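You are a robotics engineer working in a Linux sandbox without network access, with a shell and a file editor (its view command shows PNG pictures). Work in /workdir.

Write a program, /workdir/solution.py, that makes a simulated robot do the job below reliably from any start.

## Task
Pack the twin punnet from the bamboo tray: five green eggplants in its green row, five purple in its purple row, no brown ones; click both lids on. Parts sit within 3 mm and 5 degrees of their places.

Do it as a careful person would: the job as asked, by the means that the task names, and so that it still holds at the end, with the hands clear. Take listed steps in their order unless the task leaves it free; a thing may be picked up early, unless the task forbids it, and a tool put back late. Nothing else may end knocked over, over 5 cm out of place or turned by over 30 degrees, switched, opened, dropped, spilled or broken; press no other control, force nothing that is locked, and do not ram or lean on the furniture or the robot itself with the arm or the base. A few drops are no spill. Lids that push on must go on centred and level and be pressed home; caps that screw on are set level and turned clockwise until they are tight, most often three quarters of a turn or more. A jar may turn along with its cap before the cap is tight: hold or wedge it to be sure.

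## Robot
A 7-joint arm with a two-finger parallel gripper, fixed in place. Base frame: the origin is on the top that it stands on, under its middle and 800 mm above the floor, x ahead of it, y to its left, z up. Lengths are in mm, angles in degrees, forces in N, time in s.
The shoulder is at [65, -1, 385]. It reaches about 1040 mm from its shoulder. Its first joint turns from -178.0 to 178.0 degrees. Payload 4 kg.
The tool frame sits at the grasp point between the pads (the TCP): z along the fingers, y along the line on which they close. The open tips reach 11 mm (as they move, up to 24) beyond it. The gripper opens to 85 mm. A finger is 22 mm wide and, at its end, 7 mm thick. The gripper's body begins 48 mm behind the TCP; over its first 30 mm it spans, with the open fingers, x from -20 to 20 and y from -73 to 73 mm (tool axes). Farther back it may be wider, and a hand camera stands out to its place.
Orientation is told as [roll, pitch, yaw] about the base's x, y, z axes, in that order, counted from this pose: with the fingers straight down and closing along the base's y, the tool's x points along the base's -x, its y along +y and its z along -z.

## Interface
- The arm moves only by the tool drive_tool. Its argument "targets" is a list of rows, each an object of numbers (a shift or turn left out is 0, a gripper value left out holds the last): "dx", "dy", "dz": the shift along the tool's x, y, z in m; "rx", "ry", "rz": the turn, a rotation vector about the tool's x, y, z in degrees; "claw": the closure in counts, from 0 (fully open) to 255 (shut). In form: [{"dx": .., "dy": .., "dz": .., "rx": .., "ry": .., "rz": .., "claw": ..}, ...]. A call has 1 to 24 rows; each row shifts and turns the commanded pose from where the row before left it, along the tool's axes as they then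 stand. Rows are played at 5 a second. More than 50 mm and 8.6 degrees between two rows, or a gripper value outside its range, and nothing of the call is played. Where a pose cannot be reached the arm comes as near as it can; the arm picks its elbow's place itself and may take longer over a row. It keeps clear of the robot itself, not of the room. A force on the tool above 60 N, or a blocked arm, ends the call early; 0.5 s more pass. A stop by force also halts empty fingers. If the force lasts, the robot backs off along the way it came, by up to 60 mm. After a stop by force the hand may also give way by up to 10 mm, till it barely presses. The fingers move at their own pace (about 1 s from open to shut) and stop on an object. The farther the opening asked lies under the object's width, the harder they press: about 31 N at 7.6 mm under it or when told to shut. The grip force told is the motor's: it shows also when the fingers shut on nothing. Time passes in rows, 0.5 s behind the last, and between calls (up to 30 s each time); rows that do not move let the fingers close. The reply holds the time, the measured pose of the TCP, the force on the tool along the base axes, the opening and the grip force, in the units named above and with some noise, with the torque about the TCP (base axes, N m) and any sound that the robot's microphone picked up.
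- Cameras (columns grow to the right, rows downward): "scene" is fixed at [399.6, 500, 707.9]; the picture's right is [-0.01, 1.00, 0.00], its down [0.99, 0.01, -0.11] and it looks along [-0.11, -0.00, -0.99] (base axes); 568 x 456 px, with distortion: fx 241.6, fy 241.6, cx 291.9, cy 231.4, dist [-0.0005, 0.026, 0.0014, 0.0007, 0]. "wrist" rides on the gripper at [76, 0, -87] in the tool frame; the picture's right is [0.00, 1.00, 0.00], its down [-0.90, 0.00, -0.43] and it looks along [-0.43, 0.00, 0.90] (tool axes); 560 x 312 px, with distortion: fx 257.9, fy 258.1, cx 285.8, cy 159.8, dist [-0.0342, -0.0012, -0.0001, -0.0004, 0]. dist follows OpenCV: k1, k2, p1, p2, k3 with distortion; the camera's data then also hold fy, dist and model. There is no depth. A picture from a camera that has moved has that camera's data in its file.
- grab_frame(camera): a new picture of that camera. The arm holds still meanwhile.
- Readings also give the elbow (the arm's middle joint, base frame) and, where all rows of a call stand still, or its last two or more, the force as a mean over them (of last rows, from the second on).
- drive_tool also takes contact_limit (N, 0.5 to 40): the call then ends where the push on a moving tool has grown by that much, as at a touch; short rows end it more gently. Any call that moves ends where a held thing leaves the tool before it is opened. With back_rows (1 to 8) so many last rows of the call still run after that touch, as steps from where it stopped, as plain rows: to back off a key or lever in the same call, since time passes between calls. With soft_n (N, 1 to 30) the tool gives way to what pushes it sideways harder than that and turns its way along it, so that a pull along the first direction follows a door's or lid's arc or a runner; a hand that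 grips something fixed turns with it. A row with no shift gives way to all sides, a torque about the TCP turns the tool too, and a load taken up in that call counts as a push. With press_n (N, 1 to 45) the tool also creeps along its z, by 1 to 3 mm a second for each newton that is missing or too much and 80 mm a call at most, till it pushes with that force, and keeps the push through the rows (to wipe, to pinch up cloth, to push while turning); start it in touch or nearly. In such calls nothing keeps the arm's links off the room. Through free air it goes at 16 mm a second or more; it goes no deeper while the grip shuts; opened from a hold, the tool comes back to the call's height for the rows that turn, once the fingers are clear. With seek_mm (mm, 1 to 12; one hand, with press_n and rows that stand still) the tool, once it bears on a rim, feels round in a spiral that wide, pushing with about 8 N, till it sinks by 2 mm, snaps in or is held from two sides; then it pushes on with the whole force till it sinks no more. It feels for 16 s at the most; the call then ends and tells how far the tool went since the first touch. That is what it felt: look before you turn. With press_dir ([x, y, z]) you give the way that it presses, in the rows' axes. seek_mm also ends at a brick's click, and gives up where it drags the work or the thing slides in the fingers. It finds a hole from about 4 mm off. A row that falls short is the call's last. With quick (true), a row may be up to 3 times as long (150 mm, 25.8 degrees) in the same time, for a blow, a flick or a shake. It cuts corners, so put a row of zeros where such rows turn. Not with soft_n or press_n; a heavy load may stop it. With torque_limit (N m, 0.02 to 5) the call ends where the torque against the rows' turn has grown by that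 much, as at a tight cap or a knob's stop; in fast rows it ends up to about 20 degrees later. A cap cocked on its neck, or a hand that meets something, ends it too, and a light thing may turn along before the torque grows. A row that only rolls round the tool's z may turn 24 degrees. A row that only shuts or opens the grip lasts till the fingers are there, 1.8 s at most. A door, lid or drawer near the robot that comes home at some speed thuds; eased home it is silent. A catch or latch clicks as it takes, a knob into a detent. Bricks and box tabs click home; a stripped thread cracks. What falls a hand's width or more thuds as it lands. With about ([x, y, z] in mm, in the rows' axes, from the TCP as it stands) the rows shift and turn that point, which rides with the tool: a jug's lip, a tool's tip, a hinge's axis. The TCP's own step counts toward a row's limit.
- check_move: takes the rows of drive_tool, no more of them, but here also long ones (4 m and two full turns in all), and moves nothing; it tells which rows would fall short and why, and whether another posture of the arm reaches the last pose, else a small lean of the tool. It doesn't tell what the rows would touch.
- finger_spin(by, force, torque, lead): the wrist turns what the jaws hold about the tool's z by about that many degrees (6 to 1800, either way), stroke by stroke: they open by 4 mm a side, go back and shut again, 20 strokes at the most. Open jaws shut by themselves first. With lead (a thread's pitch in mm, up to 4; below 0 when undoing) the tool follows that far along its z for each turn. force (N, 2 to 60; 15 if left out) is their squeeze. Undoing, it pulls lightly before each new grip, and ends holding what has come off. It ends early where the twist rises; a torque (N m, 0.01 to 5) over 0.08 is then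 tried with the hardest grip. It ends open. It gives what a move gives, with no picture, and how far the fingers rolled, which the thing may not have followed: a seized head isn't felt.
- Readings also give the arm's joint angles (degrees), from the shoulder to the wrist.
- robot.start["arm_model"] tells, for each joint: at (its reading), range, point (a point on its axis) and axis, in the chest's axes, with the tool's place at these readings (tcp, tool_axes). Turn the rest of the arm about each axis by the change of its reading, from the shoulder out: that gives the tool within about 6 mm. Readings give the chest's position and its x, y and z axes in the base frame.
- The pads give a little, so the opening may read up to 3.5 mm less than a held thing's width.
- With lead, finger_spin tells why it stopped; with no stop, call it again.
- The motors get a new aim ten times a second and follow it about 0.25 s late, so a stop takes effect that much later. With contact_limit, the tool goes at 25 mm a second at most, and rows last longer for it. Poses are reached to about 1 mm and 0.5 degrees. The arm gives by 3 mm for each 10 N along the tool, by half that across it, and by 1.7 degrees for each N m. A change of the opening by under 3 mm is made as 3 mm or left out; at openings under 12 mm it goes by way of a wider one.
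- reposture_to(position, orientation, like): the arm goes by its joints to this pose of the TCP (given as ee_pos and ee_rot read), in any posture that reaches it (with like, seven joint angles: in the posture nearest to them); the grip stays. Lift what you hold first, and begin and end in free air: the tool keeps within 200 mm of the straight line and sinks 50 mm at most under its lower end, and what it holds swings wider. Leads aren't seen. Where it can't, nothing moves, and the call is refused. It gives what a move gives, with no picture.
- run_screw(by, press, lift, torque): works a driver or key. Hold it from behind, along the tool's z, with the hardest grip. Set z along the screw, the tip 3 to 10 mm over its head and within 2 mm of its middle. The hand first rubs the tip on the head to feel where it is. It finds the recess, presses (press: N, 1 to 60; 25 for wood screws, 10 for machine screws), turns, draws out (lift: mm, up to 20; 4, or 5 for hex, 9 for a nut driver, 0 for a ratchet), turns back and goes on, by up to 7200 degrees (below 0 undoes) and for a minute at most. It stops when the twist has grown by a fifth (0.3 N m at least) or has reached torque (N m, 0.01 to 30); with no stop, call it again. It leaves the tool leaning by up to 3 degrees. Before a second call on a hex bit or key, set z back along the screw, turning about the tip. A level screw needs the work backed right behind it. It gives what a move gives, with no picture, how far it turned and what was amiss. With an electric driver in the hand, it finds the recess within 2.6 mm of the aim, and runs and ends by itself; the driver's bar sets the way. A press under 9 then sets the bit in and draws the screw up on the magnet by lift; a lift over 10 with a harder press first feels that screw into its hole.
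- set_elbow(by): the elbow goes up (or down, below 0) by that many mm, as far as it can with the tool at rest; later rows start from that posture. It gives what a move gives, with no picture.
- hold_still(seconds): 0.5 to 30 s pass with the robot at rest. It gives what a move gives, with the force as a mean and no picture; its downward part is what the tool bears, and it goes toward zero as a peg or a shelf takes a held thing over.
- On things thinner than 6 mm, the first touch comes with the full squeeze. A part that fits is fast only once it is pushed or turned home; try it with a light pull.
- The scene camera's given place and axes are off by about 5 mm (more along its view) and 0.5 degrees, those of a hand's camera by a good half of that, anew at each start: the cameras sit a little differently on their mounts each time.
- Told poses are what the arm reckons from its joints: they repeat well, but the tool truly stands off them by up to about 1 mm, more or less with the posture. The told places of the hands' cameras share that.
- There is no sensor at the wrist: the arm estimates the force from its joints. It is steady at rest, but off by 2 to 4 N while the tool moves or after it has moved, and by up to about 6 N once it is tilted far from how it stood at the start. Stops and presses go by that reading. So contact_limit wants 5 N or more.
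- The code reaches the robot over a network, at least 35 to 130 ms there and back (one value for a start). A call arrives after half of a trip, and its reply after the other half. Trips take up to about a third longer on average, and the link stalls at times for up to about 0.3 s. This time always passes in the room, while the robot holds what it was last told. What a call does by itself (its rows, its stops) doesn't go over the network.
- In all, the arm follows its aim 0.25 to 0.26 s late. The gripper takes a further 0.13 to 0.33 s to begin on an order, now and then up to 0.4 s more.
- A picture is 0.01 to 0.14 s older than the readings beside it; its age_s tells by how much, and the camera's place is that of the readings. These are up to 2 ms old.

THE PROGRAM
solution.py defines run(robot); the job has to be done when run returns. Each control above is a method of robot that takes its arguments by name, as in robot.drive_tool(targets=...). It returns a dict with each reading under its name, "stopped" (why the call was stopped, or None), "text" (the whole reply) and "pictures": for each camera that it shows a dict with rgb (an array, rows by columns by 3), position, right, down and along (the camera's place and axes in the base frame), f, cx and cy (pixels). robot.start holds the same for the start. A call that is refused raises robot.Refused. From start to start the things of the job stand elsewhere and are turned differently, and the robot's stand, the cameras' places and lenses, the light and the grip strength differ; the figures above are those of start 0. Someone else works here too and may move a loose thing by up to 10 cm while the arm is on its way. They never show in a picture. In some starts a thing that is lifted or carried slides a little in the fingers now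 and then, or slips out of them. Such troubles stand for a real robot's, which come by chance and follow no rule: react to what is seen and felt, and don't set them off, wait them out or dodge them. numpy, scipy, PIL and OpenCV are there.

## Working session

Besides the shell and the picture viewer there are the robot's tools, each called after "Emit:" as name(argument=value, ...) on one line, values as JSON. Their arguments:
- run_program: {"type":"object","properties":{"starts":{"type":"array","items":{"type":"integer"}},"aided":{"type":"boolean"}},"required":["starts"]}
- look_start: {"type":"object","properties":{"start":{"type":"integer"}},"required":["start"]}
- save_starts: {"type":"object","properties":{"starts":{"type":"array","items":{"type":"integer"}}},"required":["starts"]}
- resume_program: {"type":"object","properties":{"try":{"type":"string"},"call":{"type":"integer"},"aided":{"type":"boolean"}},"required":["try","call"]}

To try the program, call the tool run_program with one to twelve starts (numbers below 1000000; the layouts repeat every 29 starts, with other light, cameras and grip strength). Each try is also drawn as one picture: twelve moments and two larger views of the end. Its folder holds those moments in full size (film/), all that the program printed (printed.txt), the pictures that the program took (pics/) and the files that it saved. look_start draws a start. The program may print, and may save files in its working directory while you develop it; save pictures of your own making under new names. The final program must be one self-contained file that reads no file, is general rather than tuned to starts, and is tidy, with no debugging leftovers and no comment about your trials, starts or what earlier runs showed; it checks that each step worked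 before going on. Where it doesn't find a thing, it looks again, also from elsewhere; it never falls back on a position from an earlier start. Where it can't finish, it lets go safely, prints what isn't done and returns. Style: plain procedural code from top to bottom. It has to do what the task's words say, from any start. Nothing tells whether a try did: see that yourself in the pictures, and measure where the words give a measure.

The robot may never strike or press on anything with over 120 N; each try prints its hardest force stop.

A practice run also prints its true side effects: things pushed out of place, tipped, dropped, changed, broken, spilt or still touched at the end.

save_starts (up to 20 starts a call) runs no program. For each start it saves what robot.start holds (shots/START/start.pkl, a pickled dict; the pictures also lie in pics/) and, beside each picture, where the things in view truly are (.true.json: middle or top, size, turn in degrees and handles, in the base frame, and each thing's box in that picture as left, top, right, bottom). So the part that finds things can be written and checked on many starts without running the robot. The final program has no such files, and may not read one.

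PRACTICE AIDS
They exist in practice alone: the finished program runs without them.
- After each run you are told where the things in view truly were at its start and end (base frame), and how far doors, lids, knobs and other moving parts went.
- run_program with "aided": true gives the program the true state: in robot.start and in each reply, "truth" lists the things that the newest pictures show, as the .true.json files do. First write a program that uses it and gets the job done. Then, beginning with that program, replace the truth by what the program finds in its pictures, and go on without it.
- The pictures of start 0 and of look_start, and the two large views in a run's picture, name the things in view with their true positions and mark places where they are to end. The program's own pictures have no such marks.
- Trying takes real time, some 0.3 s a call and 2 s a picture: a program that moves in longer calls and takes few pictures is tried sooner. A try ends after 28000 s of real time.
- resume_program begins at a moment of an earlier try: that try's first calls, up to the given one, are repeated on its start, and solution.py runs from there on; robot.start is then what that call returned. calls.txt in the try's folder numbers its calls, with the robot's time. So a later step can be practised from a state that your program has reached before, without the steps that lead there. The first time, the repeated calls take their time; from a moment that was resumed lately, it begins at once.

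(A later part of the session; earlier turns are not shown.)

```bash
cd /workdir && cat dev/p2.py | head -520
```

```text
# ---------------------------------------------------------------- moving

def tool_axes(yaw, lean=0.0):
    """Fingers down at yaw; a lean swings them toward the camera's side and lifts the camera."""
    return turn("z", yaw) @ FINGERS_DOWN @ turn("y", lean)


def across_rows(arm, lean=0.0):
    """The hand's axes with the fingers closing across the punnet's rows."""
    return tool_axes(arm.punnet[2] - 90, lean)


def turn_between(before, after):
    return Rotation.from_matrix(before.T @ after).as_rotvec(degrees=True)


def in_reach(place, axes):
    return WRIST_NEAREST < np.linalg.norm(place - WRIST_LENGTH * axes[:, 2] - SHOULDER) < WRIST_FARTHEST


def stand_clearance(place, axes):
    hull = place + HAND_HULL @ axes.T
    return np.linalg.norm(hull - np.clip(hull, *STAND_PLATE), axis=1).min()


def take_note(arm, reply):
    """Keep a reply's readings, count the lids heard to snap on or pop off, and note a cramped posture."""
    arm.place = np.array(reply["ee_pos"], float)
    arm.axes = turn("xyz", reply["ee_rot"]) @ FINGERS_DOWN
    arm.width, arm.grip, arm.stopped = reply["width"], reply["grip_force"], reply.get("stopped")
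    arm.force = np.array(reply["ft_force"])  #DEV
    text = reply.get("text", "")
    heard = " ".join(line for line in text.splitlines() if line.startswith("heard"))
    arm.clicks += "snap" in heard or "click" in heard
    arm.pops += "pop" in heard
    arm.joints = np.array(reply["joint angles"]).round().astype(int)  #DEV
    if "out of reach" in text: log("!! reach", arm.joints, text[text.find("out of reach"):][:160].splitlines()[0])  #DEV
    arm.cramped |= abs(reply["joint angles"][2]) > 90 or "out of reach" in text


def drive(arm, rows, **options):
    for first in range(0, len(rows), 24):
        take_note(arm, arm.robot.drive_tool(targets=rows[first:first + 24], **options))
        if arm.stopped:
            break


def claw_for(opening):
    return int(round(np.interp(opening, [0, 18, 32, 41.9, 52.4, 68.4, 85], [255, 200, 160, 130, 100, 50, 0])))


def set_fingers(arm, opening):
    drive(arm, [{"claw": claw_for(opening)}] * 2)


def yaw_and_tilt(place, axes):
    """Axes as a yaw, counted within the wrist's half turn to either side, and a tilt."""
    swing = Rotation.align_vectors([axes[:, 2]], [-UP])[0].as_matrix()
    level = swing.T @ axes
    yaw = np.degrees(np.arctan2(-level[1, 0], -level[0, 0]))
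    untwisted = bearing(place) - 180
    return np.r_[untwisted + wrap(yaw - untwisted), turn_between(level, axes)]


def way_between(start, end, step):
    """Poses (place, axes) along a straight way, at most step mm and a row's turn apart."""
    first, last = yaw_and_tilt(*start), yaw_and_tilt(*end)
    count = int(np.ceil(max(np.linalg.norm(end[0] - start[0]) / step, np.linalg.norm(last - first) / 7.5, 1)))
    return [(place, tool_axes(angles[0]) @ spin(angles[1:]))
            for place, angles in zip(np.linspace(start[0], end[0], count + 1), np.linspace(first, last, count + 1))]


def rows_to(arm, place, axes, step):
    """The rows that take the commanded pose to this one."""
    way = way_between((arm.aim, arm.aim_axes), (place, axes), step)
    return [dict(zip(("dx", "dy", "dz", "rx", "ry", "rz"),
                     np.r_[(there - here) @ before / 1000, turn_between(before, after)].tolist()))
            for (here, before), (there, after) in zip(way, way[1:])]


def move(arm, place, axes, step=40.0, opening=None, **options):
    """Go straight through free air; tells whether the tool arrived."""
    for _ in range(3):
        rows = rows_to(arm, place, axes, step) + [{}]
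        if opening is not None:
            rows[0]["claw"] = claw_for(opening)
        drive(arm, rows, **options)
        miss, twist = arm.place - place, turn_between(axes, arm.axes)
        log("  move", place, miss, twist, arm.width, arm.force, arm.stopped, "J", arm.joints)  #DEV
        if not arm.stopped and np.linalg.norm(miss) < 1.5 and np.linalg.norm(twist) < 1.2:
            arm.aim, arm.aim_axes = place + 0.3 * miss, axes @ spin(0.25 * twist)
            return True
        arm.aim, arm.aim_axes = arm.place, arm.axes
        if arm.stopped and "left the tool" not in arm.stopped:
            break
    return False


def rise(arm, z, step=20.0):
    return arm.place[2] > z - 1 or move(arm, at_height(arm.aim, z), arm.aim_axes, step)


def swing_to(arm, place, yaw):
    """Go by the joints to a high, upright pose, with the elbow up."""
    twist = wrap(yaw - bearing(place) + 180)
    take_note(arm, arm.robot.reposture_to(position=place.tolist(), orientation=[0.0, 0.0, float(wrap(yaw))],
                                          like=[float(bearing(place)), 35, 0, 95, 0, 50, float(twist)]))
    arm.aim, arm.aim_axes, arm.cramped = arm.place, arm.axes, False
    log("swing", arm.place, arm.joints)  #DEV


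def travel(arm, place, axes, opening):
    """Take the empty hand to a pose above the things.

    It goes by way of the air over the punnet where the arm has to be straightened out first,
    or where the straight way is out of reach.
    """
    rise(arm, ABOVE_THINGS)
    way = way_between((arm.aim, arm.aim_axes), (place, axes), 20)
    if arm.cramped or not all(in_reach(*pose) for pose in way[1:]):
        over, yaw = at_height(arm.punnet, 230), yaw_and_tilt(place, axes)[0]
        move(arm, over, tool_axes(yaw_and_tilt(*way[0])[0]))
        if arm.cramped:
            swing_to(arm, over, yaw)
        move(arm, over, tool_axes(yaw))
    return move(arm, place, axes, opening=opening)


def glide(arm, z, limit, step=4.0):
    """Go straight down or up to z, but no farther than a touch of limit N; tells whether it touched."""
    drive(arm, rows_to(arm, at_height(arm.aim, z), arm.aim_axes, step), contact_limit=limit)
    arm.aim = at_height(arm.aim, arm.place[2] if arm.stopped else z)
    log("  sink", z, arm.place, arm.width, arm.force, arm.clicks, (arm.stopped or "")[:60])  #DEV
    return bool(arm.stopped)


# ---------------------------------------------------------------- looking

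def look(arm):
    picture = arm.robot.grab_frame(camera="wrist")["pictures"]["wrist"]
    picture = dict(picture, position=arm.place + arm.axes @ CAMERA_PLACE)
    keep(arm, picture)  #DEV
    return make_view(picture, arm.mount, fingers_open=arm.width > OPEN - 3)


def view_pose(target, yaw, lean, distance):
    """The pose that shows target just above the picture's middle, clear of the fingers."""
    axes = tool_axes(yaw, lean)
    sight = axes @ turn("y", 8 - CAMERA_SLANT) @ UP
    return target - distance * sight - axes @ CAMERA_PLACE, axes


def look_at(arm, spot, side, lean, distance):
    """A view of a spot in the punnet's frame, or as near to it as the hand gets when turned by side."""
    for share in (1.0, 0.8, 0.6, 0.4):
        pose = view_pose(placed(arm.punnet, share * np.array(spot)), arm.punnet[2] + side, lean, distance)
        if in_reach(*pose):
            travel(arm, *pose, OPEN)
            break
    return look(arm)


def search_punnet(arm):
    """The punnet's rough pose: from the scene camera, else from a sweep with the hand's."""
    pose, score = spot_punnet(make_view(arm.robot.start["pictures"]["scene"]), SHOULDER, 850)
    if score > 0.6:
        yield pose
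    for direction in (90, 45, 0, -45, -90):
        above = placed((*SHOULDER[:2], direction), (420, 0, 400))
        swing_to(arm, above, direction - 180)
        scene = make_view(arm.robot.grab_frame(camera="scene")["pictures"]["scene"])
        for view in (look(arm), scene):
            pose, score = spot_punnet(view, SHOULDER, 850)
            if score > 0.6:
                yield pose


def find_punnet(arm):
    """Measure the punnet from all round, and with it how the hand's camera sits."""
    for rough in search_punnet(arm):
        swing_to(arm, view_pose(at_height(rough, 15), rough[2] - 270, 0, 360)[0], rough[2] - 270)
        set_fingers(arm, OPEN)
        views = [look(arm)]
        arm.punnet, score = spot_punnet(views[0], rough, 150, 3.0)
        if score < 0.5:
            continue
        for across, side, lean, distance in ((0, -270, 0, 230), (0, -180, 0, 330), (0, -180, 0, 210),
                                             (0, -90, 0, 230), (-170, -90, 25, 380), (0, -90, 25, 280),
                                             (200, -90, 25, 360)):
            views.append(look_at(arm, (across, 0, 15), side, lean, distance))
        for shift in ((0, 0, 0), (5, 0, 0), (-5, 0, 0), (0, 5, 0), (0, -5, 0)):
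            punnet, mount, support = fit_frame(views, arm.punnet + shift)
            log("punnet", punnet, mount, support)  #DEV
            if support > 82:
                arm.punnet, arm.mount = punnet, mount
                return
    raise RuntimeError("the punnet was not found")


def over_punnet(arm, point):
    return bool(np.all(np.abs(relative(arm.punnet, point)[:2]) < FRAME_OUTER))


# ---------------------------------------------------------------- eggplants

def cell_middle(arm, colour, index):
    return placed(arm.punnet, (colour * ROW_OFFSET, (index - 2) * CELL_PITCH, EGG_IN_CELL))


def survey_eggs(arm, colours):
    """The eggplants of these colours that are not in their row, as (colour, middle)."""
    for attempt, outlook in enumerate((((200, 0, 0), -90, 25, 360), ((0, 0, 0), -90, 25, 330),
                                       ((150, 0, 0), -180, 10, 420), ((100, 0, 0), -270, 15, 440),
                                       ((-100, 0, 0), -90, 25, 440), ((0, -150, 0), -90, 25, 460))):
        view = look_at(arm, *outlook)
        eggs = []
        for colour in colours:
            for ray in spot_eggs(view, placed(arm.punnet, (50, 0, 0)), 400, colour, 0.62 if attempt < 2 else 0.42):
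                middle = on_level(view.place, ray, EGG_ON_PUNNET)
                if not over_punnet(arm, middle):
                    eggs.append((colour, on_level(view.place, ray, EGG_ON_TRAY)))
                elif abs(relative(arm.punnet, middle)[0] - colour * ROW_OFFSET) > 15:
                    eggs.append((colour, middle))
        log("survey", [(c, relative(arm.punnet, p)[:2].round().tolist()) for c, p in eggs])  #DEV
        if eggs:
            return eggs
    raise RuntimeError("no more eggplants of the right colour were found")


def egg_hold(middle, axes):
    """Where the tool holds an eggplant by its equator, with the fingertips just below that."""
    place = middle - axes @ (np.clip(-28 * axes[2, 0], -6, 6), 0, EGG_IN_HAND)
    lowest = (place + FINGERTIPS @ axes.T)[:, 2].min()
    return place + max(0.0, middle[2] - 3.3 - lowest) * UP


def reaches_egg(middle, axes):
    poses = [(egg_hold(middle, axes) + height * UP, axes) for height in (0, 30, 60)]
    return all(in_reach(*pose) and stand_clearance(*pose) > 10 for pose in poses)


def egg_approach(middle, yaw):
    """The hand's yaw and lean for an eggplant: upright, or leaning as little as will reach."""
    options = [(yaw, 0)] + [(bearing(middle) - side, lean) for side in (180, 0) for lean in range(0, 31, 2)]
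    return next((option for option in options if reaches_egg(middle, tool_axes(*option))), None)


def aim_at_egg(arm, middle, colour, axes):
    """Look at an eggplant from above and from just over the grasp; gives its middle, or None."""
    place = egg_hold(middle, axes)
    above = at_height(place - 50 * unit(at_height(axes[:, 0], 0)), ABOVE_THINGS + 2)
    views, rays = [], []
    for hover in (above, place + 32 * UP):
        if not (move(arm, hover, axes) if views else travel(arm, hover, axes, EGG_OPENING)):
            return None
        views.append(look(arm))
        ray, share = outline_egg(views[-1], middle, 7, colour)
        if 0.25 < share < 0.6:
            ray, share = max((ray, share), outline_egg(views[-1], middle, 7), key=lambda fit: fit[1])
        log("aim", share, on_level(views[-1].place, ray, middle[2]))  #DEV
        if share < 0.5:
            return None
        rays.append(ray)
        middle = on_level(views[-1].place, ray, middle[2])
    point, gap = meeting_point([view.place for view in views], rays)
    level = EGG_ON_TRAY if lies_on_bamboo(views[0], middle) else EGG_ON_TABLE
    log("meet", point, gap, level)  #DEV
    if gap > 1.2 or abs(point[2] - middle[2]) > 15:
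        return None
    if abs(point[2] - level) > 5:
        return point
    return np.mean([on_level(view.place, ray, level) for view, ray in zip(views, rays)], axis=0)


def holds_egg(arm):
    return 29.8 < arm.width < 46


def righting(stalk, axes):
    """Half of the turn, in the hand's axes, that stands an eggplant up as far as one grip can.

    The hand has little room to lean across a row, so a stalk that points across is also swung along it.
    """
    if tilt_of(stalk) < 8:
        return np.zeros(3)
    halves = np.stack(np.meshgrid(*[np.linspace(-1, 1, 31)] * 3), -1).reshape(-1, 3) * TURN_IN_CELL
    after = spin(2 * halves) @ (stalk @ axes)
    return halves[np.linalg.norm(np.c_[after + UP, after[:, 1], halves / 500], axis=1).argmin()]


def carry_egg(arm, place, axes, far):
    """Take the held eggplant to just over this pose; tells whether it got there unhindered."""
    way = [(arm.aim + 10 * UP, arm.aim_axes)]
    if far:
        way = [(at_height(arm.aim, ABOVE_THINGS), arm.aim_axes), (at_height(place, ABOVE_THINGS), axes)]
    return (all(holds_egg(arm) and move(arm, *pose, step=25) for pose in way)
            and holds_egg(arm) and move(arm, place + 10 * UP, axes, step=25, contact_limit=15))


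def shift_egg(arm, middle, taking, cell, giving):
    """Take an eggplant with the hand's axes at taking and set it into the cell with them at giving.

    If something is in the way, it is put back. Tells whether the fingers closed on one.
    """
    place, far = egg_hold(middle, taking), apart(middle, cell) > 12
    taken = False
    if move(arm, place + 30 * UP, taking, opening=EGG_OPENING) and not glide(arm, place[2], 9, step=5):
        set_fingers(arm, EGG_GRIP)
        taken = holds_egg(arm)
        arm.shifts += 1
        log("gripped", middle, arm.place, arm.width, arm.grip)  #DEV
        look(arm)  #DEV
        goal = cell - giving @ ((middle - arm.place) @ arm.axes)
        if not carry_egg(arm, goal, giving, far):
            log("!! egg lost" if not holds_egg(arm) else "!! blocked") if taken else 0  #DEV
            goal = place
            carry_egg(arm, goal, taking, far)
        if holds_egg(arm):
            log("held")  #DEV
            look(arm)  #DEV
            glide(arm, goal[2] - 3, 6, step=3)
            glide(arm, arm.place[2], 20)
        set_fingers(arm, arm.width + 6)
        set_fingers(arm, EGG_OPENING - 2)
    rise(arm, 85, step=10)
    return taken


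def look_into_cell(arm, cell):
    axes = across_rows(arm)
    travel(arm, at_height(cell - 60 * axes[:, 0], ABOVE_THINGS + 2), axes, EGG_OPENING)
    return look(arm)


def seat_egg(arm, cell, colour):
    """Tell whether an eggplant is in this cell, and set it straight if it is off centre or tipped.

    Where no calyx shows clearly, the fingers feel whether there is one, and then roll it till it shows.
    It may still be rocking, so every correction goes by a second look.
    """
    upright, goal = across_rows(arm), cell
    arm.askew.discard(tuple(cell))
    for looks in range(1, 22):
        view = look_into_cell(arm, cell)
        ray, share = outline_egg(view, cell, 7)
        middle = on_level(view.place, ray, EGG_IN_CELL)
        stalk, match = egg_axis(view, middle, colour)
        offset = middle - cell - frame_shift(view, arm.punnet)
        log("egg", share, (offset @ turn("z", arm.punnet[2]))[:2], tilt_of(stalk), match)  #DEV
        if share < 0.35 or not has_colour(view, middle, colour):
            return False
        if match < 0.66 and tilt_of(stalk) < 90:
            stalk = upright[:, 0]
        if np.linalg.norm(offset) < 2 and tilt_of(stalk) < 8:
            return True
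        if looks == 1 and match < 0.75:
            if not shift_egg(arm, middle, upright, cell, upright):
                return False
        elif looks % 2:
            take_note(arm, arm.robot.hold_still(seconds=2))
        else:
            if tilt_of(stalk) < 8:
                goal = goal - 0.7 * unit(offset)
            half = righting(stalk, upright)
            shift_egg(arm, middle, upright @ spin(-half), goal, upright @ spin(half))
    arm.askew.add(tuple(cell))
    return True


def fetch_egg(arm, colour, middle, yaw, cell):
    """One go at bringing an eggplant to a cell; tells whether it was taken up."""
    approach = egg_approach(middle, yaw)
    if approach is None:
        return False
    taking, giving = tool_axes(*approach), across_rows(arm, approach[1])
    middle = aim_at_egg(arm, middle, colour, taking)
    return middle is not None and shift_egg(arm, middle, taking, cell, giving)


def check_row(arm, colour):
    """Look into a row's cells, set straight what stands in them, and note which are empty."""
    arm.empty[colour] = [index for index in range(5) if not seat_egg(arm, cell_middle(arm, colour, index), colour)]
    log("row", colour, arm.empty[colour])  #DEV


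def fill_rows(arm):
    """Bring eggplants to the empty cells, those nearest the punnet first, and check each one there."""
    eggs, failures = [], 0
    while any(arm.empty.values()):
        if failures > 11:
            raise RuntimeError("an eggplant could not be brought to its cell")
        eggs = [egg for egg in eggs if arm.empty[egg[0]]]
        eggs = eggs or survey_eggs(arm, [colour for colour, cells in arm.empty.items() if cells])
        colour, middle = eggs.pop(int(np.argmin([relative(arm.punnet, egg[1])[0] for egg in eggs])))
        cell = cell_middle(arm, colour, arm.empty[colour][0])
        log("== egg", colour, middle, "to", cell)  #DEV
        taken = fetch_egg(arm, colour, middle, arm.punnet[2] - 90 - 45 * (failures % 4), cell)
        if taken and seat_egg(arm, cell, colour):
            arm.empty[colour].pop(0)
            failures = 0
        else:
            log("!! egg failed")  #DEV
            eggs, failures = [], failures + 1
            if taken:
                check_row(arm, colour)


def pack_rows(arm):
    """Fill the rows, then go over them again till nothing needs touching."""
    fill_rows(arm)
    for _ in range(3):
        shifts = arm.shifts
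        check_row(arm, PURPLE)
        check_row(arm, GREEN)
        fill_rows(arm)
        if arm.shifts == shifts or arm.askew:
            return


# ---------------------------------------------------------------- lids

def seat_of(arm, colour):
    """Where the sticker of this row's lid is when that lid is home."""
    return placed(arm.punnet, (colour * ROW_OFFSET, 0, LID_SEATED_TOP))


def along_rows(arm, yaw):
    """A lid's axes at this yaw, taking as its front the end that points along the punnet's rows."""
    return turn("z", arm.punnet[2] + wrap(yaw - arm.punnet[2], 180))


def upright_lid(arm, view, middle, yaw):
    """The pose of the lid that bears this sticker."""
    lowest = LID_SEATED_TOP if over_punnet(arm, middle) else LID_HEIGHT
    if middle[2] < lowest + 5:
        middle = on_level(view.place, unit(middle - view.place), lowest)
    return middle, along_rows(arm, max((yaw, yaw + 90), key=lambda across: wall_evidence(view, middle, across)))


def survey_lids(arm):
    """The next loose lid: one that is tipped over, else one on the punnet, else the outermost.

    Returns the middle of its upper face, its axes and whether it is tipped over.
    """
    closed = [seat_of(arm, colour) for colour in COLOUR_NAME if colour not in arm.open_rows]
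    views, seen = [], []
    for outlook in (((-170, 0, 0), -90, 25, 380), ((-170, 0, 0), -180, 0, 400), ((-170, 0, 0), -270, 25, 380),
                    ((-100, -120, 0), -90, 25, 460), ((100, 0, 0), -90, 25, 460)):
        views.append(look_at(arm, *outlook))
        lids = [upright_lid(arm, views[-1], middle, yaw) for middle, yaw in spot_stickers(views[-1])
                if all(apart(middle, seat) > 12 for seat in closed)]
        log("stickers", [relative(arm.punnet, s[0]).round().tolist() for s in lids])  #DEV
        seen += lids
        if len(lids) < len(arm.open_rows):
            if len(views) < 3:
                continue
            tipped = spot_tipped_lid(views[-3:], placed(arm.punnet, (-100, 0, 0)), [lid[0] for lid in seen])
            if tipped:
                return tipped[0], along_rows(arm, tipped[1]), True
        if seen:
            return *max(lids or seen, key=lambda lid: apart(lid[0], SHOULDER)), False
    raise RuntimeError("no lid was found")


def lid_grasp(middle, axes, side, lean, shift):
    """The pose that takes a lid across, shift mm from its middle, with the fingertips on its walls."""
    tool = axes @ tool_axes(side, lean)
    return middle + axes @ (0, shift, -LID_GRIP_DEPTH) - 20 * tool[:, 2], tool


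def plan_lid_grasp(middle, axes, parking, failed):
    """The plainest grasp that is in reach, clear of the stand and has not failed, as (side, lean, shift)."""
    def awkwardness(option):
        side, lean, shift = option
        twist = wrap(np.degrees(np.arctan2(axes[1, 0], axes[0, 0])) + side - bearing(middle) + 180)
        failures = sum(grasp == option and apart(where, middle) < 10 for where, grasp in failed)
        return lean + abs(shift) / 2 + 8 * (side != -90) + max(0, abs(twist) - 125) + 15 * failures

    options = [(side, lean, shift) for side in (-90, -270) for lean in range(0, 51, 5)
               for shift in range(-96, 97, 24) if middle[2] < LID_HEIGHT + 5 or lean == shift == 0]
    for option in sorted(options, key=awkwardness):
        place, tool = lid_grasp(middle, axes, *option)
        way = way_between((place + 110 * UP, tool), (place, tool), 20)
        if option[1:] != (0, 0):
            way += way_between((place, tool), lid_grasp(*parking, *option), 20)
        if all(in_reach(*pose) and stand_clearance(*pose) > 12 for pose in way):
            return option
    raise RuntimeError("a lid lies out of reach")


def measure_lid(arm, middle, axes):
    """A lid's exact pose, seen from over its grasp and, unless it lies flat on the table, from above."""
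    views = [look(arm)]
    if not in_sight(views[0], middle):
        return middle, axes
    lid = sticker_near(views, middle, axes, [0, 1, 2, 3, 4, 5])
    if lid is None:
        return None
    log("lid rough", lid[0] - middle, turn_between(axes, lid[1]))  #DEV
    if lid[0][2] < LID_HEIGHT + 4 and tilt_of(lid[1][:, 2]) < 7:
        on_table = on_level(views[0].place, unit(lid[0] - views[0].place), LID_HEIGHT)
        return sticker_near(views, on_table, axes, [0, 1, 5])
    move(arm, arm.place + 25 * UP - 60 * arm.axes[:, 0], arm.axes)
    return sticker_near(views + [look(arm)], *lid, [0, 1, 2, 3, 4, 5])


def grip_lid(arm, width=LID_WIDTH):
    """Close softly on the springy lid; tells whether the grip has come to rest on it."""
    drive(arm, [{"claw": claw_for(width - LID_TOUCH)}, {}, {}, {}])
    set_fingers(arm, width - LID_SQUEEZE)
    widths = [arm.width]
    for _ in range(10):
        drive(arm, [{}])
        widths.append(arm.width)
        if len(widths) > 2 and np.ptp(widths[-3:]) < 0.5 and arm.grip > 1.2:
            log("lid gripped", arm.place, widths, arm.grip)  #DEV
            return True
    log("!! lid grip", widths, arm.grip)  #DEV
```

```bash
cd /workdir && cat dev/p2.py | tail -n +521; cat dev/tail.py; cat dev/build.sh
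```

```text
    return False


def take_lid(arm, middle, axes, grasp, opening):
    """Measure the lid and grip it; gives its pose, or None if that failed."""
    place, tool = lid_grasp(middle, axes, *grasp)
    if not (travel(arm, place + 110 * UP, tool, opening) and move(arm, place + 45 * UP, tool, step=25)):
        return None
    lid = measure_lid(arm, middle, axes)
    if lid is None or tilt_of(lid[1][:, 2]) > 40:
        return None
    log("lid seen", lid[0] - middle, turn_between(axes, lid[1]))  #DEV
    place, tool = lid_grasp(*lid, *grasp)
    if not move(arm, place + 25 * UP, tool, step=15):
        return None
    if glide(arm, place[2], 9, step=3):
        if arm.place[2] > place[2] + LID_GRIP_DEPTH - 3:
            return None
        glide(arm, arm.place[2] + 0.5, 20)
    if not grip_lid(arm):
        return None
    view = look(arm)
    if in_sight(view, lid[0]) and sticker_near([view], *lid, [0, 1, 5], arm.width / LID_WIDTH) is None:
        return None
    return lid


def park_lid(arm, parking, grasp):
    """Slide the gripped lid just over the table to where the hand can take it upright."""
    place, tool = lid_grasp(*parking, *grasp)
    rise(arm, arm.place[2] + 4)
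    move(arm, place + 4 * UP, tool, step=5, contact_limit=8)
    glide(arm, place[2], 8)


def let_go_of_lid(arm, opening):
    set_fingers(arm, opening)
    rise(arm, 125, step=8)


def swivel_lid(arm, place, axes):
    """Lift the gripped lid, swing it round in the air and set it down with the hand at this pose.

    The hand then draws back and straightens up. Tells whether the lid stayed in it all the way.
    """
    rise(arm, LID_LENGTH / 2 + 70)
    kept = move(arm, at_height(place, LID_LENGTH / 2 + 70), axes) and move(arm, place + 12 * UP, axes, step=20)
    glide(arm, place[2] - 2, 7, step=2)
    kept = kept and arm.grip > 1.2
    log("swivelled", kept, arm.width, arm.grip)  #DEV
    look(arm)  #DEV
    set_fingers(arm, LID_OPENING)
    move(arm, arm.aim - 60 * axes[:, 2], axes, step=10)
    rise(arm, LID_LENGTH + 70, step=40)
    move(arm, arm.aim, tool_axes(yaw_and_tilt(arm.aim, axes)[0]))
    return kept


def stand_lid_up(arm, middle, axes, opening):
    """Stand a tipped lid on its end where it lies, its top facing along that place; tells whether that worked."""
    on_side = middle[2] > LID_HEIGHT + 5
    for level in (axes, axes @ turn("z", 180)):
        outward = -np.sign(level[:, 0] @ (middle - SHOULDER))
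        stood = level @ turn("z", 90 * outward * on_side) @ turn("x", -90)
        place, tool = lid_grasp(middle, level, -90, 45, 0)
        goal = lid_grasp(at_height(middle, LID_LENGTH / 2) + middle[2] / 2 * stood[:, 2], stood, -90, 45, 0)
        if all(in_reach(*pose) and stand_clearance(*pose) > 10 for pose in ((place, tool), goal)):
            break
    else:
        raise RuntimeError("a tipped lid lies out of reach")
    if travel(arm, place + 110 * UP, tool, opening) and move(arm, place + 25 * UP, tool, step=25):
        look(arm)  #DEV
        if not glide(arm, place[2], 9, step=3) and grip_lid(arm, LID_HEIGHT if on_side else LID_WIDTH):
            return swivel_lid(arm, *goal)
    let_go_of_lid(arm, opening)
    return False


def lay_lid_down(arm, foot, axes):
    """Take a standing lid from the side that bears its sticker, and lay it down with that side up."""
    for level in (axes, axes @ turn("z", 180)):
        stood = level @ turn("x", 90)
        middle = at_height(foot, LID_LENGTH / 2) + LID_HEIGHT / 2 * stood[:, 2]
        place, tool = lid_grasp(middle, stood, -270, 45, 0)
        hover = place - 70 * tool[:, 2]
        if not (travel(arm, at_height(hover, LID_LENGTH + 70), tool, LID_OPENING) and move(arm, hover, tool)):
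            return
        lid = sticker_near([look(arm)], middle, stood, [0, 1, 2])
        log("standing", lid and (lid[0] - middle) @ stood)  #DEV
        if lid and np.linalg.norm(lid[0] - middle) < 20:
            place = lid_grasp(at_height(lid[0], LID_LENGTH / 2), stood, -270, 45, 0)[0]
            if move(arm, place, tool, step=10) and grip_lid(arm):
                swivel_lid(arm, *lid_grasp(at_height(foot, LID_HEIGHT), level, -270, 45, 0))
                return
            move(arm, hover, tool, step=10, opening=LID_OPENING)
        rise(arm, LID_LENGTH + 70, step=40)


def level_lid(view, middle, axes, squash=1.0):
    """A lid near this pose; a pitch too slight to be told from one view is taken as none."""
    lid = sticker_near([view], middle, axes, [0, 1, 2, 3, 5], squash)
    if lid and abs(turn_between(axes, lid[1])[0]) < 1.8:
        lid = sticker_near([view], middle, axes, [0, 1, 2, 5], squash)
    return lid


def carry_lid(arm, middle, axes, seat):
    """Carry the gripped lid over its row, centre and level it there, and lower it onto the collar."""
    between_pads = np.array([1.0, 0.0, 1.0])
    in_hand, turned = (middle - arm.place) @ arm.axes * between_pads, arm.axes.T @ axes
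    level = turn("z", arm.punnet[2])
    on_row = np.linalg.norm(middle - seat) < 14 and np.linalg.norm(turn_between(level, axes)) < 5
    rise(arm, arm.place[2] + 10 if on_row else max(122, arm.place[2] + 50), step=18)
    for height in (16,) if on_row else (50, 22):
        for _ in range(3):
            tool = level @ turned.T
            move(arm, seat + height * UP - tool @ in_hand, tool, step=30)
            expected = arm.place + arm.axes @ in_hand, arm.axes @ turned
            lid = level_lid(look(arm), *expected, arm.width / LID_WIDTH)
            if lid is None or np.linalg.norm(lid[0] - expected[0]) > 12:
                log("!! lid lost")  #DEV
                return
            log("lid held", height, (lid[0] - seat) @ level, turn_between(level, lid[1]), arm.width, arm.grip)  #DEV
            seen = (lid[0] - arm.place) @ arm.axes * between_pads
            if np.linalg.norm(seen - in_hand) < 1.5 and np.abs(turn_between(expected[1], lid[1])).max() < 1.5:
                break
            in_hand, turned = seen, arm.axes.T @ lid[1]
    glide(arm, max((seat - tool @ in_hand)[2] + 2, seat[2] + 16), 7, step=2)
    look(arm)  #DEV
    glide(arm, arm.place[2], 20)


def lid_on_row(arm, seat, height=75):
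    """Tells whether a lid sits centred and level on this row; it cannot lie lower than its seat."""
    level = turn("z", arm.punnet[2])
    travel(arm, seat + height * UP, across_rows(arm), LID_OPENING)
    view = look(arm)
    lid = level_lid(view, seat, level)
    log("lid on row", lid and ((lid[0] - seat) @ level, turn_between(level, lid[1])))  #DEV
    if lid is None or lid[0][2] < seat[2] - 8:
        return False
    middle = on_level(view.place, unit(lid[0] - view.place), max(lid[0][2], seat[2]))
    return np.linalg.norm(middle - seat) < 4 and np.linalg.norm(turn_between(level, lid[1])) < 3


def press_lid(arm, seat):
    """Press on the lid's top with the fingertips; tells whether it clicked or was home already."""
    clicks = arm.clicks
    for limit in (20, 27):
        move(arm, seat + (TIP_REACH + 10) * UP, across_rows(arm), step=20, opening=20)
        touched = glide(arm, seat[2] + TIP_REACH - 14, limit, step=2)
        proud = arm.place[2] - TIP_REACH - seat[2]
        if arm.clicks > clicks or proud > 4.5:
            break
    rise(arm, ABOVE_THINGS)
    return arm.clicks > clicks or (touched and abs(proud) < 3)


def nudge_lid(arm, middle, seat):
    """Drag a lid that lies askew on its row toward its seat, with the fingertips on its top."""
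    move(arm, at_height(middle, ABOVE_THINGS + 5), across_rows(arm), opening=20)
    if glide(arm, seat[2] + TIP_REACH, 7, step=2):
        beyond = at_height(seat + 6 * unit(at_height(seat - middle, 0)), arm.aim[2])
        drive(arm, [{}] + rows_to(arm, beyond, arm.aim_axes, 1.2) + [{}], press_n=6)
        log("nudged", arm.place, arm.force, arm.stopped)  #DEV
        arm.aim, arm.aim_axes = arm.place, arm.axes
    rise(arm, 125, step=8)


def close_row(arm, colour):
    """Bring a lid onto this row, press it home and see that it sits right."""
    seat = seat_of(arm, colour)
    parking = placed(arm.punnet, (-106, -30, LID_HEIGHT)), turn("z", arm.punnet[2])
    failed = []
    for _ in range(13):
        if lid_on_row(arm, seat) and press_lid(arm, seat) and (lid_on_row(arm, seat) or lid_on_row(arm, seat, 55)):
            return
        middle, axes, tipped = survey_lids(arm)
        opening = LID_TIGHT_OPENING if over_punnet(arm, middle) or len(failed) % 3 == 2 else LID_OPENING
        if tipped:
            log("== tipped", middle, axes[:, 0])  #DEV
            if stand_lid_up(arm, middle, axes, opening):
                lay_lid_down(arm, middle, axes)
            else:
                failed.append((middle, None))
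            continue
        grasp = plan_lid_grasp(middle, axes, parking, failed)
        log("== lid", colour, middle, grasp)  #DEV
        lid = take_lid(arm, middle, axes, grasp, opening)
        if lid is None:
            failed.append((middle, grasp))
            let_go_of_lid(arm, opening)
            if apart(middle, seat) < 20:
                nudge_lid(arm, middle, seat)
        elif grasp[1:] != (0, 0):
            failed = []
            park_lid(arm, parking, grasp)
            let_go_of_lid(arm, opening)
        else:
            carry_lid(arm, *lid, seat)
            let_go_of_lid(arm, LID_TIGHT_OPENING)
    raise RuntimeError("a lid could not be put on")


def close_rows(arm):
    """Close one row after the other; if a lid is heard to pop off meanwhile, see to the other row again."""
    for colour in (GREEN, PURPLE, GREEN, PURPLE):
        if colour in arm.open_rows:
            pops = arm.pops
            close_row(arm, colour)
            arm.open_rows.remove(colour)
            if arm.pops > pops:
                arm.open_rows.add(-colour)


# ---------------------------------------------------------------- the job

def run(robot):
    # arm holds the last readings, the commanded pose (aim) and what is known of the job.
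    arm = SimpleNamespace(robot=robot, mount=np.zeros(6), punnet=None, clicks=0, pops=0, cramped=False,
                          empty={GREEN: list(range(5)), PURPLE: list(range(5))}, askew=set(), shifts=0,
                          open_rows={GREEN, PURPLE})
    take_note(arm, robot.start)
    arm.aim, arm.aim_axes = arm.place, arm.axes
    try:
        find_punnet(arm)
        pack_rows(arm)
        close_rows(arm)
    except (RuntimeError, ValueError, robot.Refused) as trouble:
        print("Stopped:", trouble)
        if arm.grip > 1.5:
            glide(arm, 35, 7)
            set_fingers(arm, arm.width + 8)
    rise(arm, 200)
    look(arm)  #DEV
    for colour, name in COLOUR_NAME.items():
        if arm.empty[colour]:
            print(f"Not done: the {name} row lacks {len(arm.empty[colour])} of its eggplants.")
        if colour in arm.open_rows:
            print(f"Not done: the {name} row's lid is not clicked on.")
    if arm.askew:
        print(f"Not done: {len(arm.askew)} of the eggplants could not be set straight in their cells.")


import pickle
np.set_printoptions(suppress=True, precision=1, linewidth=200)
DEV = SimpleNamespace(n=0, truth=None, arm=None, file=None)
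def log(*a):
    a = [(" ".join(map(str, x)) if isinstance(x, tuple) and len(x) == 2 and isinstance(x[0], np.ndarray) else x) for x in a]
    DEV.file.write(" ".join(f"{x:.2f}" if isinstance(x, float) else str(x) for x in a) + "\n"); DEV.file.flush()
def keep(arm, picture):
    DEV.arm = arm
    pickle.dump(dict(picture=picture, ee=(arm.place, arm.axes), width=arm.width, mount=arm.mount, punnet=arm.punnet, truth=DEV.truth), open(f"{DEV.n:03d}.pkl", "wb"))
    near = ""
    if DEV.truth is not None and arm.punnet is not None and arm.place[2] < 140:
        T = DEV.truth["things"] if isinstance(DEV.truth, dict) else DEV.truth
        near = [(t["name"][-3:], t["centre"], t["yaw"], t["tilt"]) for t in T if t["name"] != "twin punnet" and apart(t["centre"], arm.place) < 20]
    log("  pic", DEV.n, "call", DEV.calls, near); DEV.n += 1
FAULTS = dict(egg=0, lid=2)
RESUME = None
def inject(rows):
    """Development only: open the jaws for a moment in mid carry, to practise the recovery."""
    arm = DEV.arm
    if arm is None or arm.grip < 1.5 or len(rows) < 4 or arm.place[2] < 95 or (arm.width > 42 and arm.place[2] > 150): return rows
    if np.hypot(rows[0].get("dx", 0), rows[0].get("dy", 0)) < 0.008: return rows
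    kind = "egg" if arm.width < 36 else "lid"
    if kind == "lid" and arm.place[2] > 150: return rows
    DEV.seen[kind] += 1
    if DEV.seen[kind] not in DEV.plan[kind]: return rows
    i = int(DEV.rng.integers(0, len(rows) - 2))
    log("!! injected", kind, i, len(rows))
    rows = [dict(r) for r in rows]
    rows[i]["claw"] = claw_for(40 if kind == "egg" else 56)
    return rows + [{}, {}, {"claw": claw_for(EGG_GRIP if kind == "egg" else LID_WIDTH - LID_SQUEEZE)}]
class Spy:
    def __init__(s, r): s.r = r; s.start = r.start; s.Refused = r.Refused; DEV.calls = 0
    def __getattr__(s, name):
        def f(**k):
            DEV.calls += 1
            if name == "drive_tool": k["targets"] = inject(k["targets"])
            out = getattr(s.r, name)(**k)
            if name == "grab_frame": DEV.truth = out.get("truth")
            for l in out.get("text", "").splitlines():
                if l.startswith("heard"): log("  ##", l)
            return out
        return f
real_run = run
def run(robot):
    DEV.file = open("log.txt", "w")
    DEV.rng = np.random.default_rng(0 if RESUME else int(np.asarray(robot.start["pictures"]["scene"]["rgb"], np.int64).sum()))
    DEV.seen = dict(egg=0, lid=0)
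    DEV.plan = dict(egg=list(DEV.rng.choice(np.arange(1, 11), FAULTS["egg"], replace=False)), lid=list([1, 3][:FAULTS["lid"]]))
    if RESUME:
        arm = SimpleNamespace(robot=Spy(robot), mount=np.array(RESUME[1]), punnet=np.array(RESUME[0]), clicks=0, pops=0, cramped=False, askew=set(), shifts=0, empty=RESUME[2], open_rows=set(RESUME[3]))
        take_note(arm, robot.start); arm.aim, arm.aim_axes = arm.place, arm.axes
        try: fill_rows(arm); close_rows(arm)
        except RuntimeError as e: print(e)
        rise(arm, 200); look(arm)
        return
    real_run(Spy(robot))
cd /workdir
if [ "$1" = final ]; then cat dev/p1.py dev/p2.py | grep -v '#DEV' > solution.py; else cat dev/p1.py dev/p2.py dev/tail.py > solution.py; fi
python3 -c "import ast;ast.parse(open('solution.py').read())"; python3 -m pyflakes solution.py 2>/dev/null; wc -l solution.py
```

```bash
cd /workdir && for s in 188; do echo "=== $s"; awk '/== lid/{f=1} f' runs/043_start$s/log.txt | grep -v "^  move.*None J" | cut -c1-220 | head -150; done
```

```text
=== 188
== lid 1 [364.8  95.6  41. ] (-90, 0, 0)
  pic 71 call 248 [('lid', [365.0, 95.0, 21.0], -180.0, 0)]
lid rough [-0.4 -0.9  0.5] [0.2 0.1 0.1]
lid seen [-0.4 -1.1  0. ] [0.  0.  0.1]
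  sink 51.00 [364.6  94.7  50.7] 68.50 [-1.3 -1.7 -0.3] 0 
lid gripped [363.3  94.3  52.2] [56.3, 51.2, 47.7, 51.2, 51.5, 57.3, 48.3, 48.3, 48.3] 3.40
  pic 72 call 261 [('lid', [364.0, 96.0, 21.0], -180.0, 0)]
!! injected lid 1 7
  pic 73 call 264 [('ant', [536.0, 68.0, 31.0], 150.0, 3)]
!! lid lost
  pic 74 call 268 [('ant', [536.0, 68.0, 31.0], 150.0, 3)]
lid on row None
  pic 75 call 270 
stickers [[-253.0, -36.0, 41.0]]
  pic 76 call 272 
stickers [[-253.0, -36.0, 41.0]]
  pic 77 call 274 
stickers [[-253.0, -37.0, 41.0]]
tipped 0.75 [338.8  91.1  52.8] 0
== tipped [338.8  91.1  52.8] [ 1. -0. -0.]
  pic 78 call 280 [('lid', [338.0, 85.0, 21.0], 0.0, 180)]
  sink 56.94 [338.9  77.   57.8] 67.80 [ 2.2 -0.5  2.6] 0 
lid gripped [338.6  76.4  58.8] [42.2, 42.2, 42.2] 27.90
  sink 123.64 [369.6  91.1 123.1] 42.20 [-1.3 -1.8  2. ] 0 
swivelled True 42.20 27.90
  pic 79 call 290 []
  pic 80 call 297 
standing None
  pic 81 call 302 
standing None
  pic 82 call 305 [('ant', [536.0, 68.0, 31.0], 150.0, 3)]
lid on row None
  pic 83 call 307 
stickers [[-253.0, -36.0, 41.0]]
  pic 84 call 309 
stickers [[-253.0, -37.0, 41.0]]
  pic 85 call 311 
stickers [[-253.0, -37.0, 41.0]]
tipped 0.57 None
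== lid 1 [249.4  31.1  41. ] (-270, 25, 0)
  move [249.4  39.5  94.1] [-10.8  -8.4  46.3] [ 0.1 -0.3  0.3] 62.40 [-1.8  0.   0.9] stopped in row 3: the force on the tool passed its limit at 72 N (the readings are from after the stop); the commanded pose is now th
  pic 86 call 320 [('ant', [536.0, 68.0, 31.0], 150.0, 3)]
lid on row None
  pic 87 call 322 
stickers [[-254.0, -36.0, 41.0]]
  pic 88 call 324 
stickers [[-253.0, -36.0, 41.0]]
  pic 89 call 326 
stickers [[-253.0, -37.0, 41.0]]
tipped 0.60 [374.8  -4.9  41. ] 174
== tipped [374.8  -4.9  41. ] [ 1.  -0.1 -0. ]
  pic 90 call 332 [('lid', [376.0, -6.0, 20.0], -6.0, 180)]
  sink 45.14 [373.9 -19.4  45.4] 68.50 [ 1.9 -2.2  1.4] 0 
lid gripped [373.8 -18.8  46.3] [49.9, 48.0, 48.0, 48.0] 2.20
  sink 123.64 [377.3  20.3 124.9] 48.00 [-3.3 -0.6  3.3] 0 
swivelled True 48.00 1.90
  pic 91 call 343 []
  pic 92 call 351 
standing [ 0.7 -2.2 -3.3]
lid gripped [373.2 -26.3 126.3] [46.4, 46.4, 46.4] 4.00
  sink 43.14 [375.8   8.9  43. ] 46.40 [-1.1 -1.5  0.7] 0 
swivelled True 46.40 3.20
  pic 93 call 361 [('lid', [374.0, -6.0, 21.0], -6.0, 1)]
  pic 94 call 368 [('ant', [536.0, 68.0, 31.0], 150.0, 3)]
lid on row None
  pic 95 call 370 
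stickers [[-253.0, -37.0, 41.0], [-129.0, -73.0, 41.0]]
== lid 1 [373.3  -6.   41. ] (-90, 0, 0)
  pic 96 call 373 [('lid', [374.0, -6.0, 21.0], -6.0, 0)]
lid rough [-0.1 -2.9 -4.1] [-2.5  1.4 -0.4]
lid seen [ 0.1 -0.7  0. ] [ 0.   0.  -0.1]
  sink 51.00 [373.4  -6.9  50.4] 67.80 [-0.6 -0.2  1.4] 0 
lid gripped [373.3  -6.8  51.5] [46.4, 46.4, 46.4] 3.60
  pic 97 call 380 [('lid', [374.0, -6.0, 21.0], -6.0, 0)]
!! injected lid 0 7
  pic 98 call 383 [('ant', [536.0, 68.0, 31.0], 150.0, 3)]
!! lid lost
  pic 99 call 387 [('ant', [536.0, 68.0, 31.0], 150.0, 3)]
lid on row None
  pic 100 call 389 
stickers [[-253.0, -37.0, 41.0], [-105.0, -57.0, 41.0]]
== lid 1 [397.2  10.   41. ] (-90, 0, 0)
  pic 101 call 392 [('lid', [398.0, 10.0, 21.0], 7.0, 0)]
lid rough [ 0.4 -2.7 -4.8] [-3.4  1.2 -0.2]
lid seen [ 0.1 -0.1  0. ] [0.  0.  0.1]
  sink 51.00 [397.2   9.7  50.9] 67.80 [-0.1 -1.8  1.3] 0 
lid gripped [397.3   9.6  51.3] [48.0, 48.0, 48.0] 2.60
  pic 102 call 399 [('lid', [398.0, 10.0, 21.0], 7.0, 0)]
  pic 103 call 402 [('ant', [536.0, 68.0, 31.0], 150.0, 3), ('lid', [534.0, 67.0, 88.0], 0.0, 0)]
lid held 50 [ 0.6 -0.4 49.8] [ 0.1  0.3 -0.1] 48.00 1.90
  pic 104 call 404 [('ant', [536.0, 68.0, 31.0], 150.0, 3), ('lid', [534.0, 68.0, 61.0], 0.0, 0)]
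lid held 22 [-1.1 -0.  22.1] [-0.   0.1  0.1] 50.90 10.10
  sink 75.00 [533.3  66.3  75. ] 51.20 [-0.9  0.4  3.9] 0 
  pic 105 call 406 [('ant', [536.0, 68.0, 31.0], 150.0, 3), ('lid', [534.0, 67.0, 45.0], 0.0, 0)]
  sink 75.00 [533.3  66.4  75. ] 51.20 [-0.9  0.2  3.6] 0 
  pic 106 call 411 [('ant', [536.0, 68.0, 31.0], 150.0, 3), ('lid', [534.0, 67.0, 45.0], 0.0, 0)]
lid on row [-0.5 -2.4  1.4] [-3.2 -0.   0.1]
  pic 107 call 413 
stickers [[35.0, 1.0, 59.0], [-253.0, -37.0, 41.0]]
== lid 1 [538.1  67.5  59. ] (-90, 0, 0)
  pic 108 call 416 [('ant', [536.0, 68.0, 31.0], 150.0, 3), ('lid', [534.0, 67.0, 45.0], 0.0, 0)]
lid rough [-4.8 -3.2  2.1] [-2.6  1.  -0.2]
  pic 109 call 418 [('ant', [535.0, 24.0, 31.0], -71.0, 3)]
lid seen [-4.6 -0.7  6.4] [1.6 0.9 0. ]
  sink 75.36 [533.2  66.3  75.3] 55.00 [-0.4  0.7  1. ] 0 
lid gripped [533.2  66.3  75.4] [51.2, 51.2, 51.2] 17.40
  pic 110 call 425 [('ant', [536.0, 68.0, 31.0], 150.0, 3), ('lid', [534.0, 67.0, 45.0], 0.0, 1)]
  pic 111 call 428 [('ant', [536.0, 68.0, 31.0], 150.0, 3), ('lid', [534.0, 66.0, 55.0], 0.0, 2)]
lid held 16 [-0.4 -0.2 17.3] [ 0.1 -0.2 -0.2] 51.20 17.40
  sink 75.00 [534.   66.1  76.9] 51.20 [-1.5 -1.   5.3] 0 
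  pic 112 call 430 [('ant', [536.0, 68.0, 31.0], 150.0, 3), ('lid', [535.0, 66.0, 47.0], 0.0, 1)]
  sink 76.90 [533.6  66.2  77.1] 51.20 [-1.1 -0.2  1.9] 0 
  pic 113 call 435 [('ant', [536.0, 68.0, 31.0], 150.0, 3), ('lid', [535.0, 67.0, 45.0], 0.0, 1)]
lid on row [ 0.7 -2.8  1.8] [-2.9  0.   0.4]
  sink 67.70 [535.7  67.1  87.2] 19.80 [-0.3 -2.3  2.4] 0 stopped in row 9: the force on the tool changed by as much a
  pic 114 call 440 
stickers [[36.0, 1.0, 59.0], [-253.0, -36.0, 41.0]]
== lid 1 [539.1  67.3  59. ] (-90, 0, 0)
  pic 115 call 443 [('ant', [536.0, 68.0, 31.0], 150.0, 3), ('lid', [536.0, 67.0, 42.0], 0.0, 4)]
lid rough [-2.2 -3.1 -1.1] [-3.  6. -0.]
  pic 116 call 445 [('ant', [535.0, 24.0, 31.0], -71.0, 3)]
lid seen [-2.2 -0.7  3.2] [ 0.8  8.6 -0.4]
  sink 72.12 [538.1  66.3  72.1] 55.00 [-1.6  0.4  1.8] 0 
lid gripped [538.1  66.3  72.4] [51.5, 51.5, 51.5] 16.90
  pic 117 call 452 [('ant', [535.0, 68.0, 31.0], 150.0, 3), ('lid', [535.0, 67.0, 42.0], 0.0, 4)]
  pic 118 call 455 [('ant', [544.0, 68.0, 39.0], 161.0, 19), ('lid', [536.0, 67.0, 90.0], 1.0, 4)]
lid held 50 [ 0.2 -0.2 51.5] [-0.1  0.4 -0.7] 51.50 17.60
  pic 119 call 457 [('ant', [544.0, 67.0, 38.0], 163.0, 12), ('lid', [536.0, 67.0, 60.0], 1.0, 5)]
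lid held 22 [-0.1 -0.3 21. ] [ 0.2 -0.  -0.7] 51.50 17.60
  sink 75.00 [533.5  66.4  82.9] 51.50 [-0.6 -3.1  3.6] 0 stopped in row 7: the force on the tool changed by as much a
  pic 120 call 459 [('ant', [541.0, 67.0, 38.0], 162.0, 12), ('lid', [535.0, 67.0, 53.0], 1.0, 5)]
  sink 82.90 [533.7  66.5  83. ] 51.50 [-0.6 -2.8  3.5] 0 
  pic 121 call 464 [('ant', [541.0, 68.0, 38.0], 162.0, 12), ('lid', [535.0, 66.0, 50.0], 1.0, 9)]
lid on row [-2.6 -4.4  3.9] [-4.7  0.  -1.4]
  pic 122 call 466 
stickers [[25.0, -2.0, 76.0], [-253.0, -36.0, 41.0]]
== lid 1 [527.9  65.2  75.9] (-90, 0, 0)
  pic 123 call 469 [('ant', [541.0, 68.0, 38.0], 162.0, 12), ('lid', [535.0, 66.0, 50.0], 1.0, 9)]
lid rough [  3.4  -2.  -11.5] [-3.7 -7.9 -1.1]
  pic 124 call 471 
lid seen [ 3.3  1.  -5.4] [  0.9 -12.8  -0.2]
  sink 80.25 [528.9  66.3  79.8] 55.00 [ 0.3 -0.3 -0.4] 0 
lid gripped [528.7  66.3  79.9] [51.5, 51.5, 51.5] 18.00
  pic 125 call 478 [('ant', [541.0, 68.0, 38.0], 162.0, 12), ('lid', [535.0, 66.0, 50.0], 1.0, 9)]
  pic 126 call 481 [('ant', [541.0, 67.0, 38.0], 163.0, 12), ('lid', [534.0, 66.0, 88.0], 0.0, 4)]
lid held 50 [ 1.1 -0.4 49.5] [-0.2 -0.1  1.6] 51.50 18.10
  pic 127 call 483 [('ant', [537.0, 66.0, 39.0], 160.0, 7), ('lid', [533.0, 67.0, 60.0], 0.0, 4)]
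lid held 22 [-0.1 -0.7 21.4] [-0.2 -0.1  1.7] 51.50 18.80
  sink 75.00 [533.8  67.2  85.1] 51.20 [-0.3  0.8  0.5] 0 stopped in row 7: the force on the tool changed by as much a
  pic 128 call 485 [('ant', [537.0, 66.0, 38.0], 160.0, 8), ('lid', [534.0, 67.0, 55.0], 0.0, 2)]
```

```bash
cd /workdir && awk '/== lid/{f=1} f' runs/043_start188/log.txt | grep -v "^  move.*None J" | cut -c1-200 | tail -n +151 | head -90; ls runs/043_start188/pics | sed -n 70,110p | tr '\n' ' '
```

```text
  sink 85.10 [533.8  67.1  85.4] 51.20 [-0.3  0.8  0.5] 0 
  pic 129 call 490 [('ant', [537.0, 66.0, 38.0], 160.0, 8), ('lid', [533.0, 66.0, 49.0], 0.0, 10)]
lid on row [-5.1 -4.   4.2] [-3.9  0.  -1.9]
  pic 130 call 492 
stickers [[22.0, -2.0, 77.0], [-253.0, -37.0, 41.0]]
== lid 1 [524.5  64.7  76.6] (-90, 0, 0)
  pic 131 call 495 [('ant', [537.0, 66.0, 38.0], 160.0, 8), ('lid', [533.0, 66.0, 49.0], 0.0, 10)]
lid rough [  4.6  -1.4 -12. ] [-3.2 -8.9 -1.1]
  pic 132 call 497 
lid seen [ 4.5  1.3 -6.6] [  0.9 -13.3  -0.2]
  sink 79.73 [527.   66.5  89.3] 55.00 [ 1.  -2.  -0.7] 0 stopped in row 8: the force on the tool changed by as much a
  sink 81.70 [525.3  65.1  93.8] 20.50 [-2.2 -0.3  3.2] 0 stopped in row 10: the force on the tool changed by as much 
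nudged [540.3  67.   90.4] [-0.7 -2.9  4.9] None
  pic 133 call 508 [('ant', [542.0, 68.0, 37.0], 161.0, 3), ('lid', [541.0, 67.0, 48.0], 1.0, 12)]
lid on row [ 2.6 -3.9  1.3] [-6.3  0.  -1.8]
  pic 134 call 510 
stickers [[28.0, -1.0, 77.0], [-253.0, -36.0, 41.0]]
== lid 1 [530.9  65.5  77.1] (-270, 0, 0)
  pic 135 call 514 [('ant', [542.0, 68.0, 37.0], 161.0, 3), ('lid', [541.0, 67.0, 48.0], 1.0, 12)]
lid rough [  5.8   3.8 -13.2] [  2.6 -13.8  -1.2]
  pic 136 call 516 
lid seen [ 5.6  1.3 -8.5] [ -0.6 -17.1  -1.5]
  sink 78.21 [533.2  67.1  89.4] 55.00 [-0.3  0.3  2.8] 0 stopped in row 8: the force on the tool changed by as much a
  sink 81.70 [531.5  66.   93.9] 19.80 [ 0.3 -1.3  3.1] 0 stopped in row 8: the force on the tool changed by as much a
nudged [539.1  67.3  92. ] [-3.4 -4.2  5. ] None
  pic 137 call 528 [('ant', [542.0, 68.0, 37.0], 161.0, 3), ('lid', [541.0, 67.0, 48.0], 1.0, 12)]
lid on row [ 2.7 -3.7  1.5] [-6.1 -0.  -1.9]
  pic 138 call 531 
stickers [[27.0, -2.0, 80.0], [-253.0, -36.0, 41.0]]
== lid 1 [529.3  65.1  79.7] (-90, 0, 0)
  pic 139 call 534 [('ant', [542.0, 68.0, 37.0], 161.0, 3), ('lid', [541.0, 67.0, 48.0], 1.0, 12)]
lid rough [  7.1  -1.  -17. ] [ -4.1 -12.3  -1. ]
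  pic 140 call 536 
lid seen [  6.7   1.9 -11.1] [  0.  -16.9  -0.2]
  sink 78.18 [532.3  67.9  88.9] 55.70 [-2.4  0.6  2.1] 0 stopped in row 8: the force on the tool changed by as much a
  sink 81.70 [529.2  65.5  93.3] 20.50 [-0.5 -0.7  0.8] 0 stopped in row 9: the force on the tool changed by as much a
nudged [539.7  67.6  90.1] [-2.4 -4.4  5.1] None
  pic 141 call 547 [('ant', [543.0, 68.0, 37.0], 160.0, 3), ('lid', [542.0, 67.0, 49.0], 1.0, 12)]
lid on row [ 3.1 -4.1  1.3] [-6.9  0.  -2.1]
  pic 142 call 549 
stickers [[27.0, -1.0, 79.0], [-253.0, -36.0, 41.0]]
== lid 1 [530.2  65.3  78.9] (-270, 0, 0)
  pic 143 call 553 [('ant', [543.0, 68.0, 37.0], 160.0, 3), ('lid', [542.0, 67.0, 49.0], 1.0, 12)]
lid rough [  6.7   4.1 -15. ] [  3.  -14.6  -1.2]
  pic 144 call 555 
lid seen [  6.6   1.8 -10.5] [ -0.  -17.7  -1.4]
  sink 77.87 [533.5  66.8  89.3] 55.70 [-2.3 -1.7  1.5] 0 stopped in row 8: the force on the tool changed by as much a
  sink 81.70 [530.8  65.2  93.1] 20.50 [-1.4 -0.4  1.7] 0 stopped in row 10: the force on the tool changed by as much 
nudged [539.8  67.2  90.1] [-1.1 -6.   5.3] None
  pic 145 call 567 
133_wrist.png 142_wrist.json 142_wrist.png 144_wrist.json 144_wrist.png 147_wrist.json 147_wrist.png 151_wrist.json 151_wrist.png 156_wrist.json 156_wrist.png 165_wrist.json 165_wrist.png 167_wrist.json 167_wrist.png 169_wrist.json 169_wrist.png 174_wrist.json 174_wrist.png 178_wrist.json 178_wrist.png 187_wrist.json 187_wrist.png 189_wrist.json 189_wrist.png 192_wrist.json 192_wrist.png 196_wrist.json 196_wrist.png 201_wrist.json 201_wrist.png 209_wrist.json 209_wrist.png 213_wrist.json 213_wrist.png 215_wrist.json 215_wrist.png 219_wrist.json 219_wrist.png 225_wrist.json 225_wrist.png 
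```

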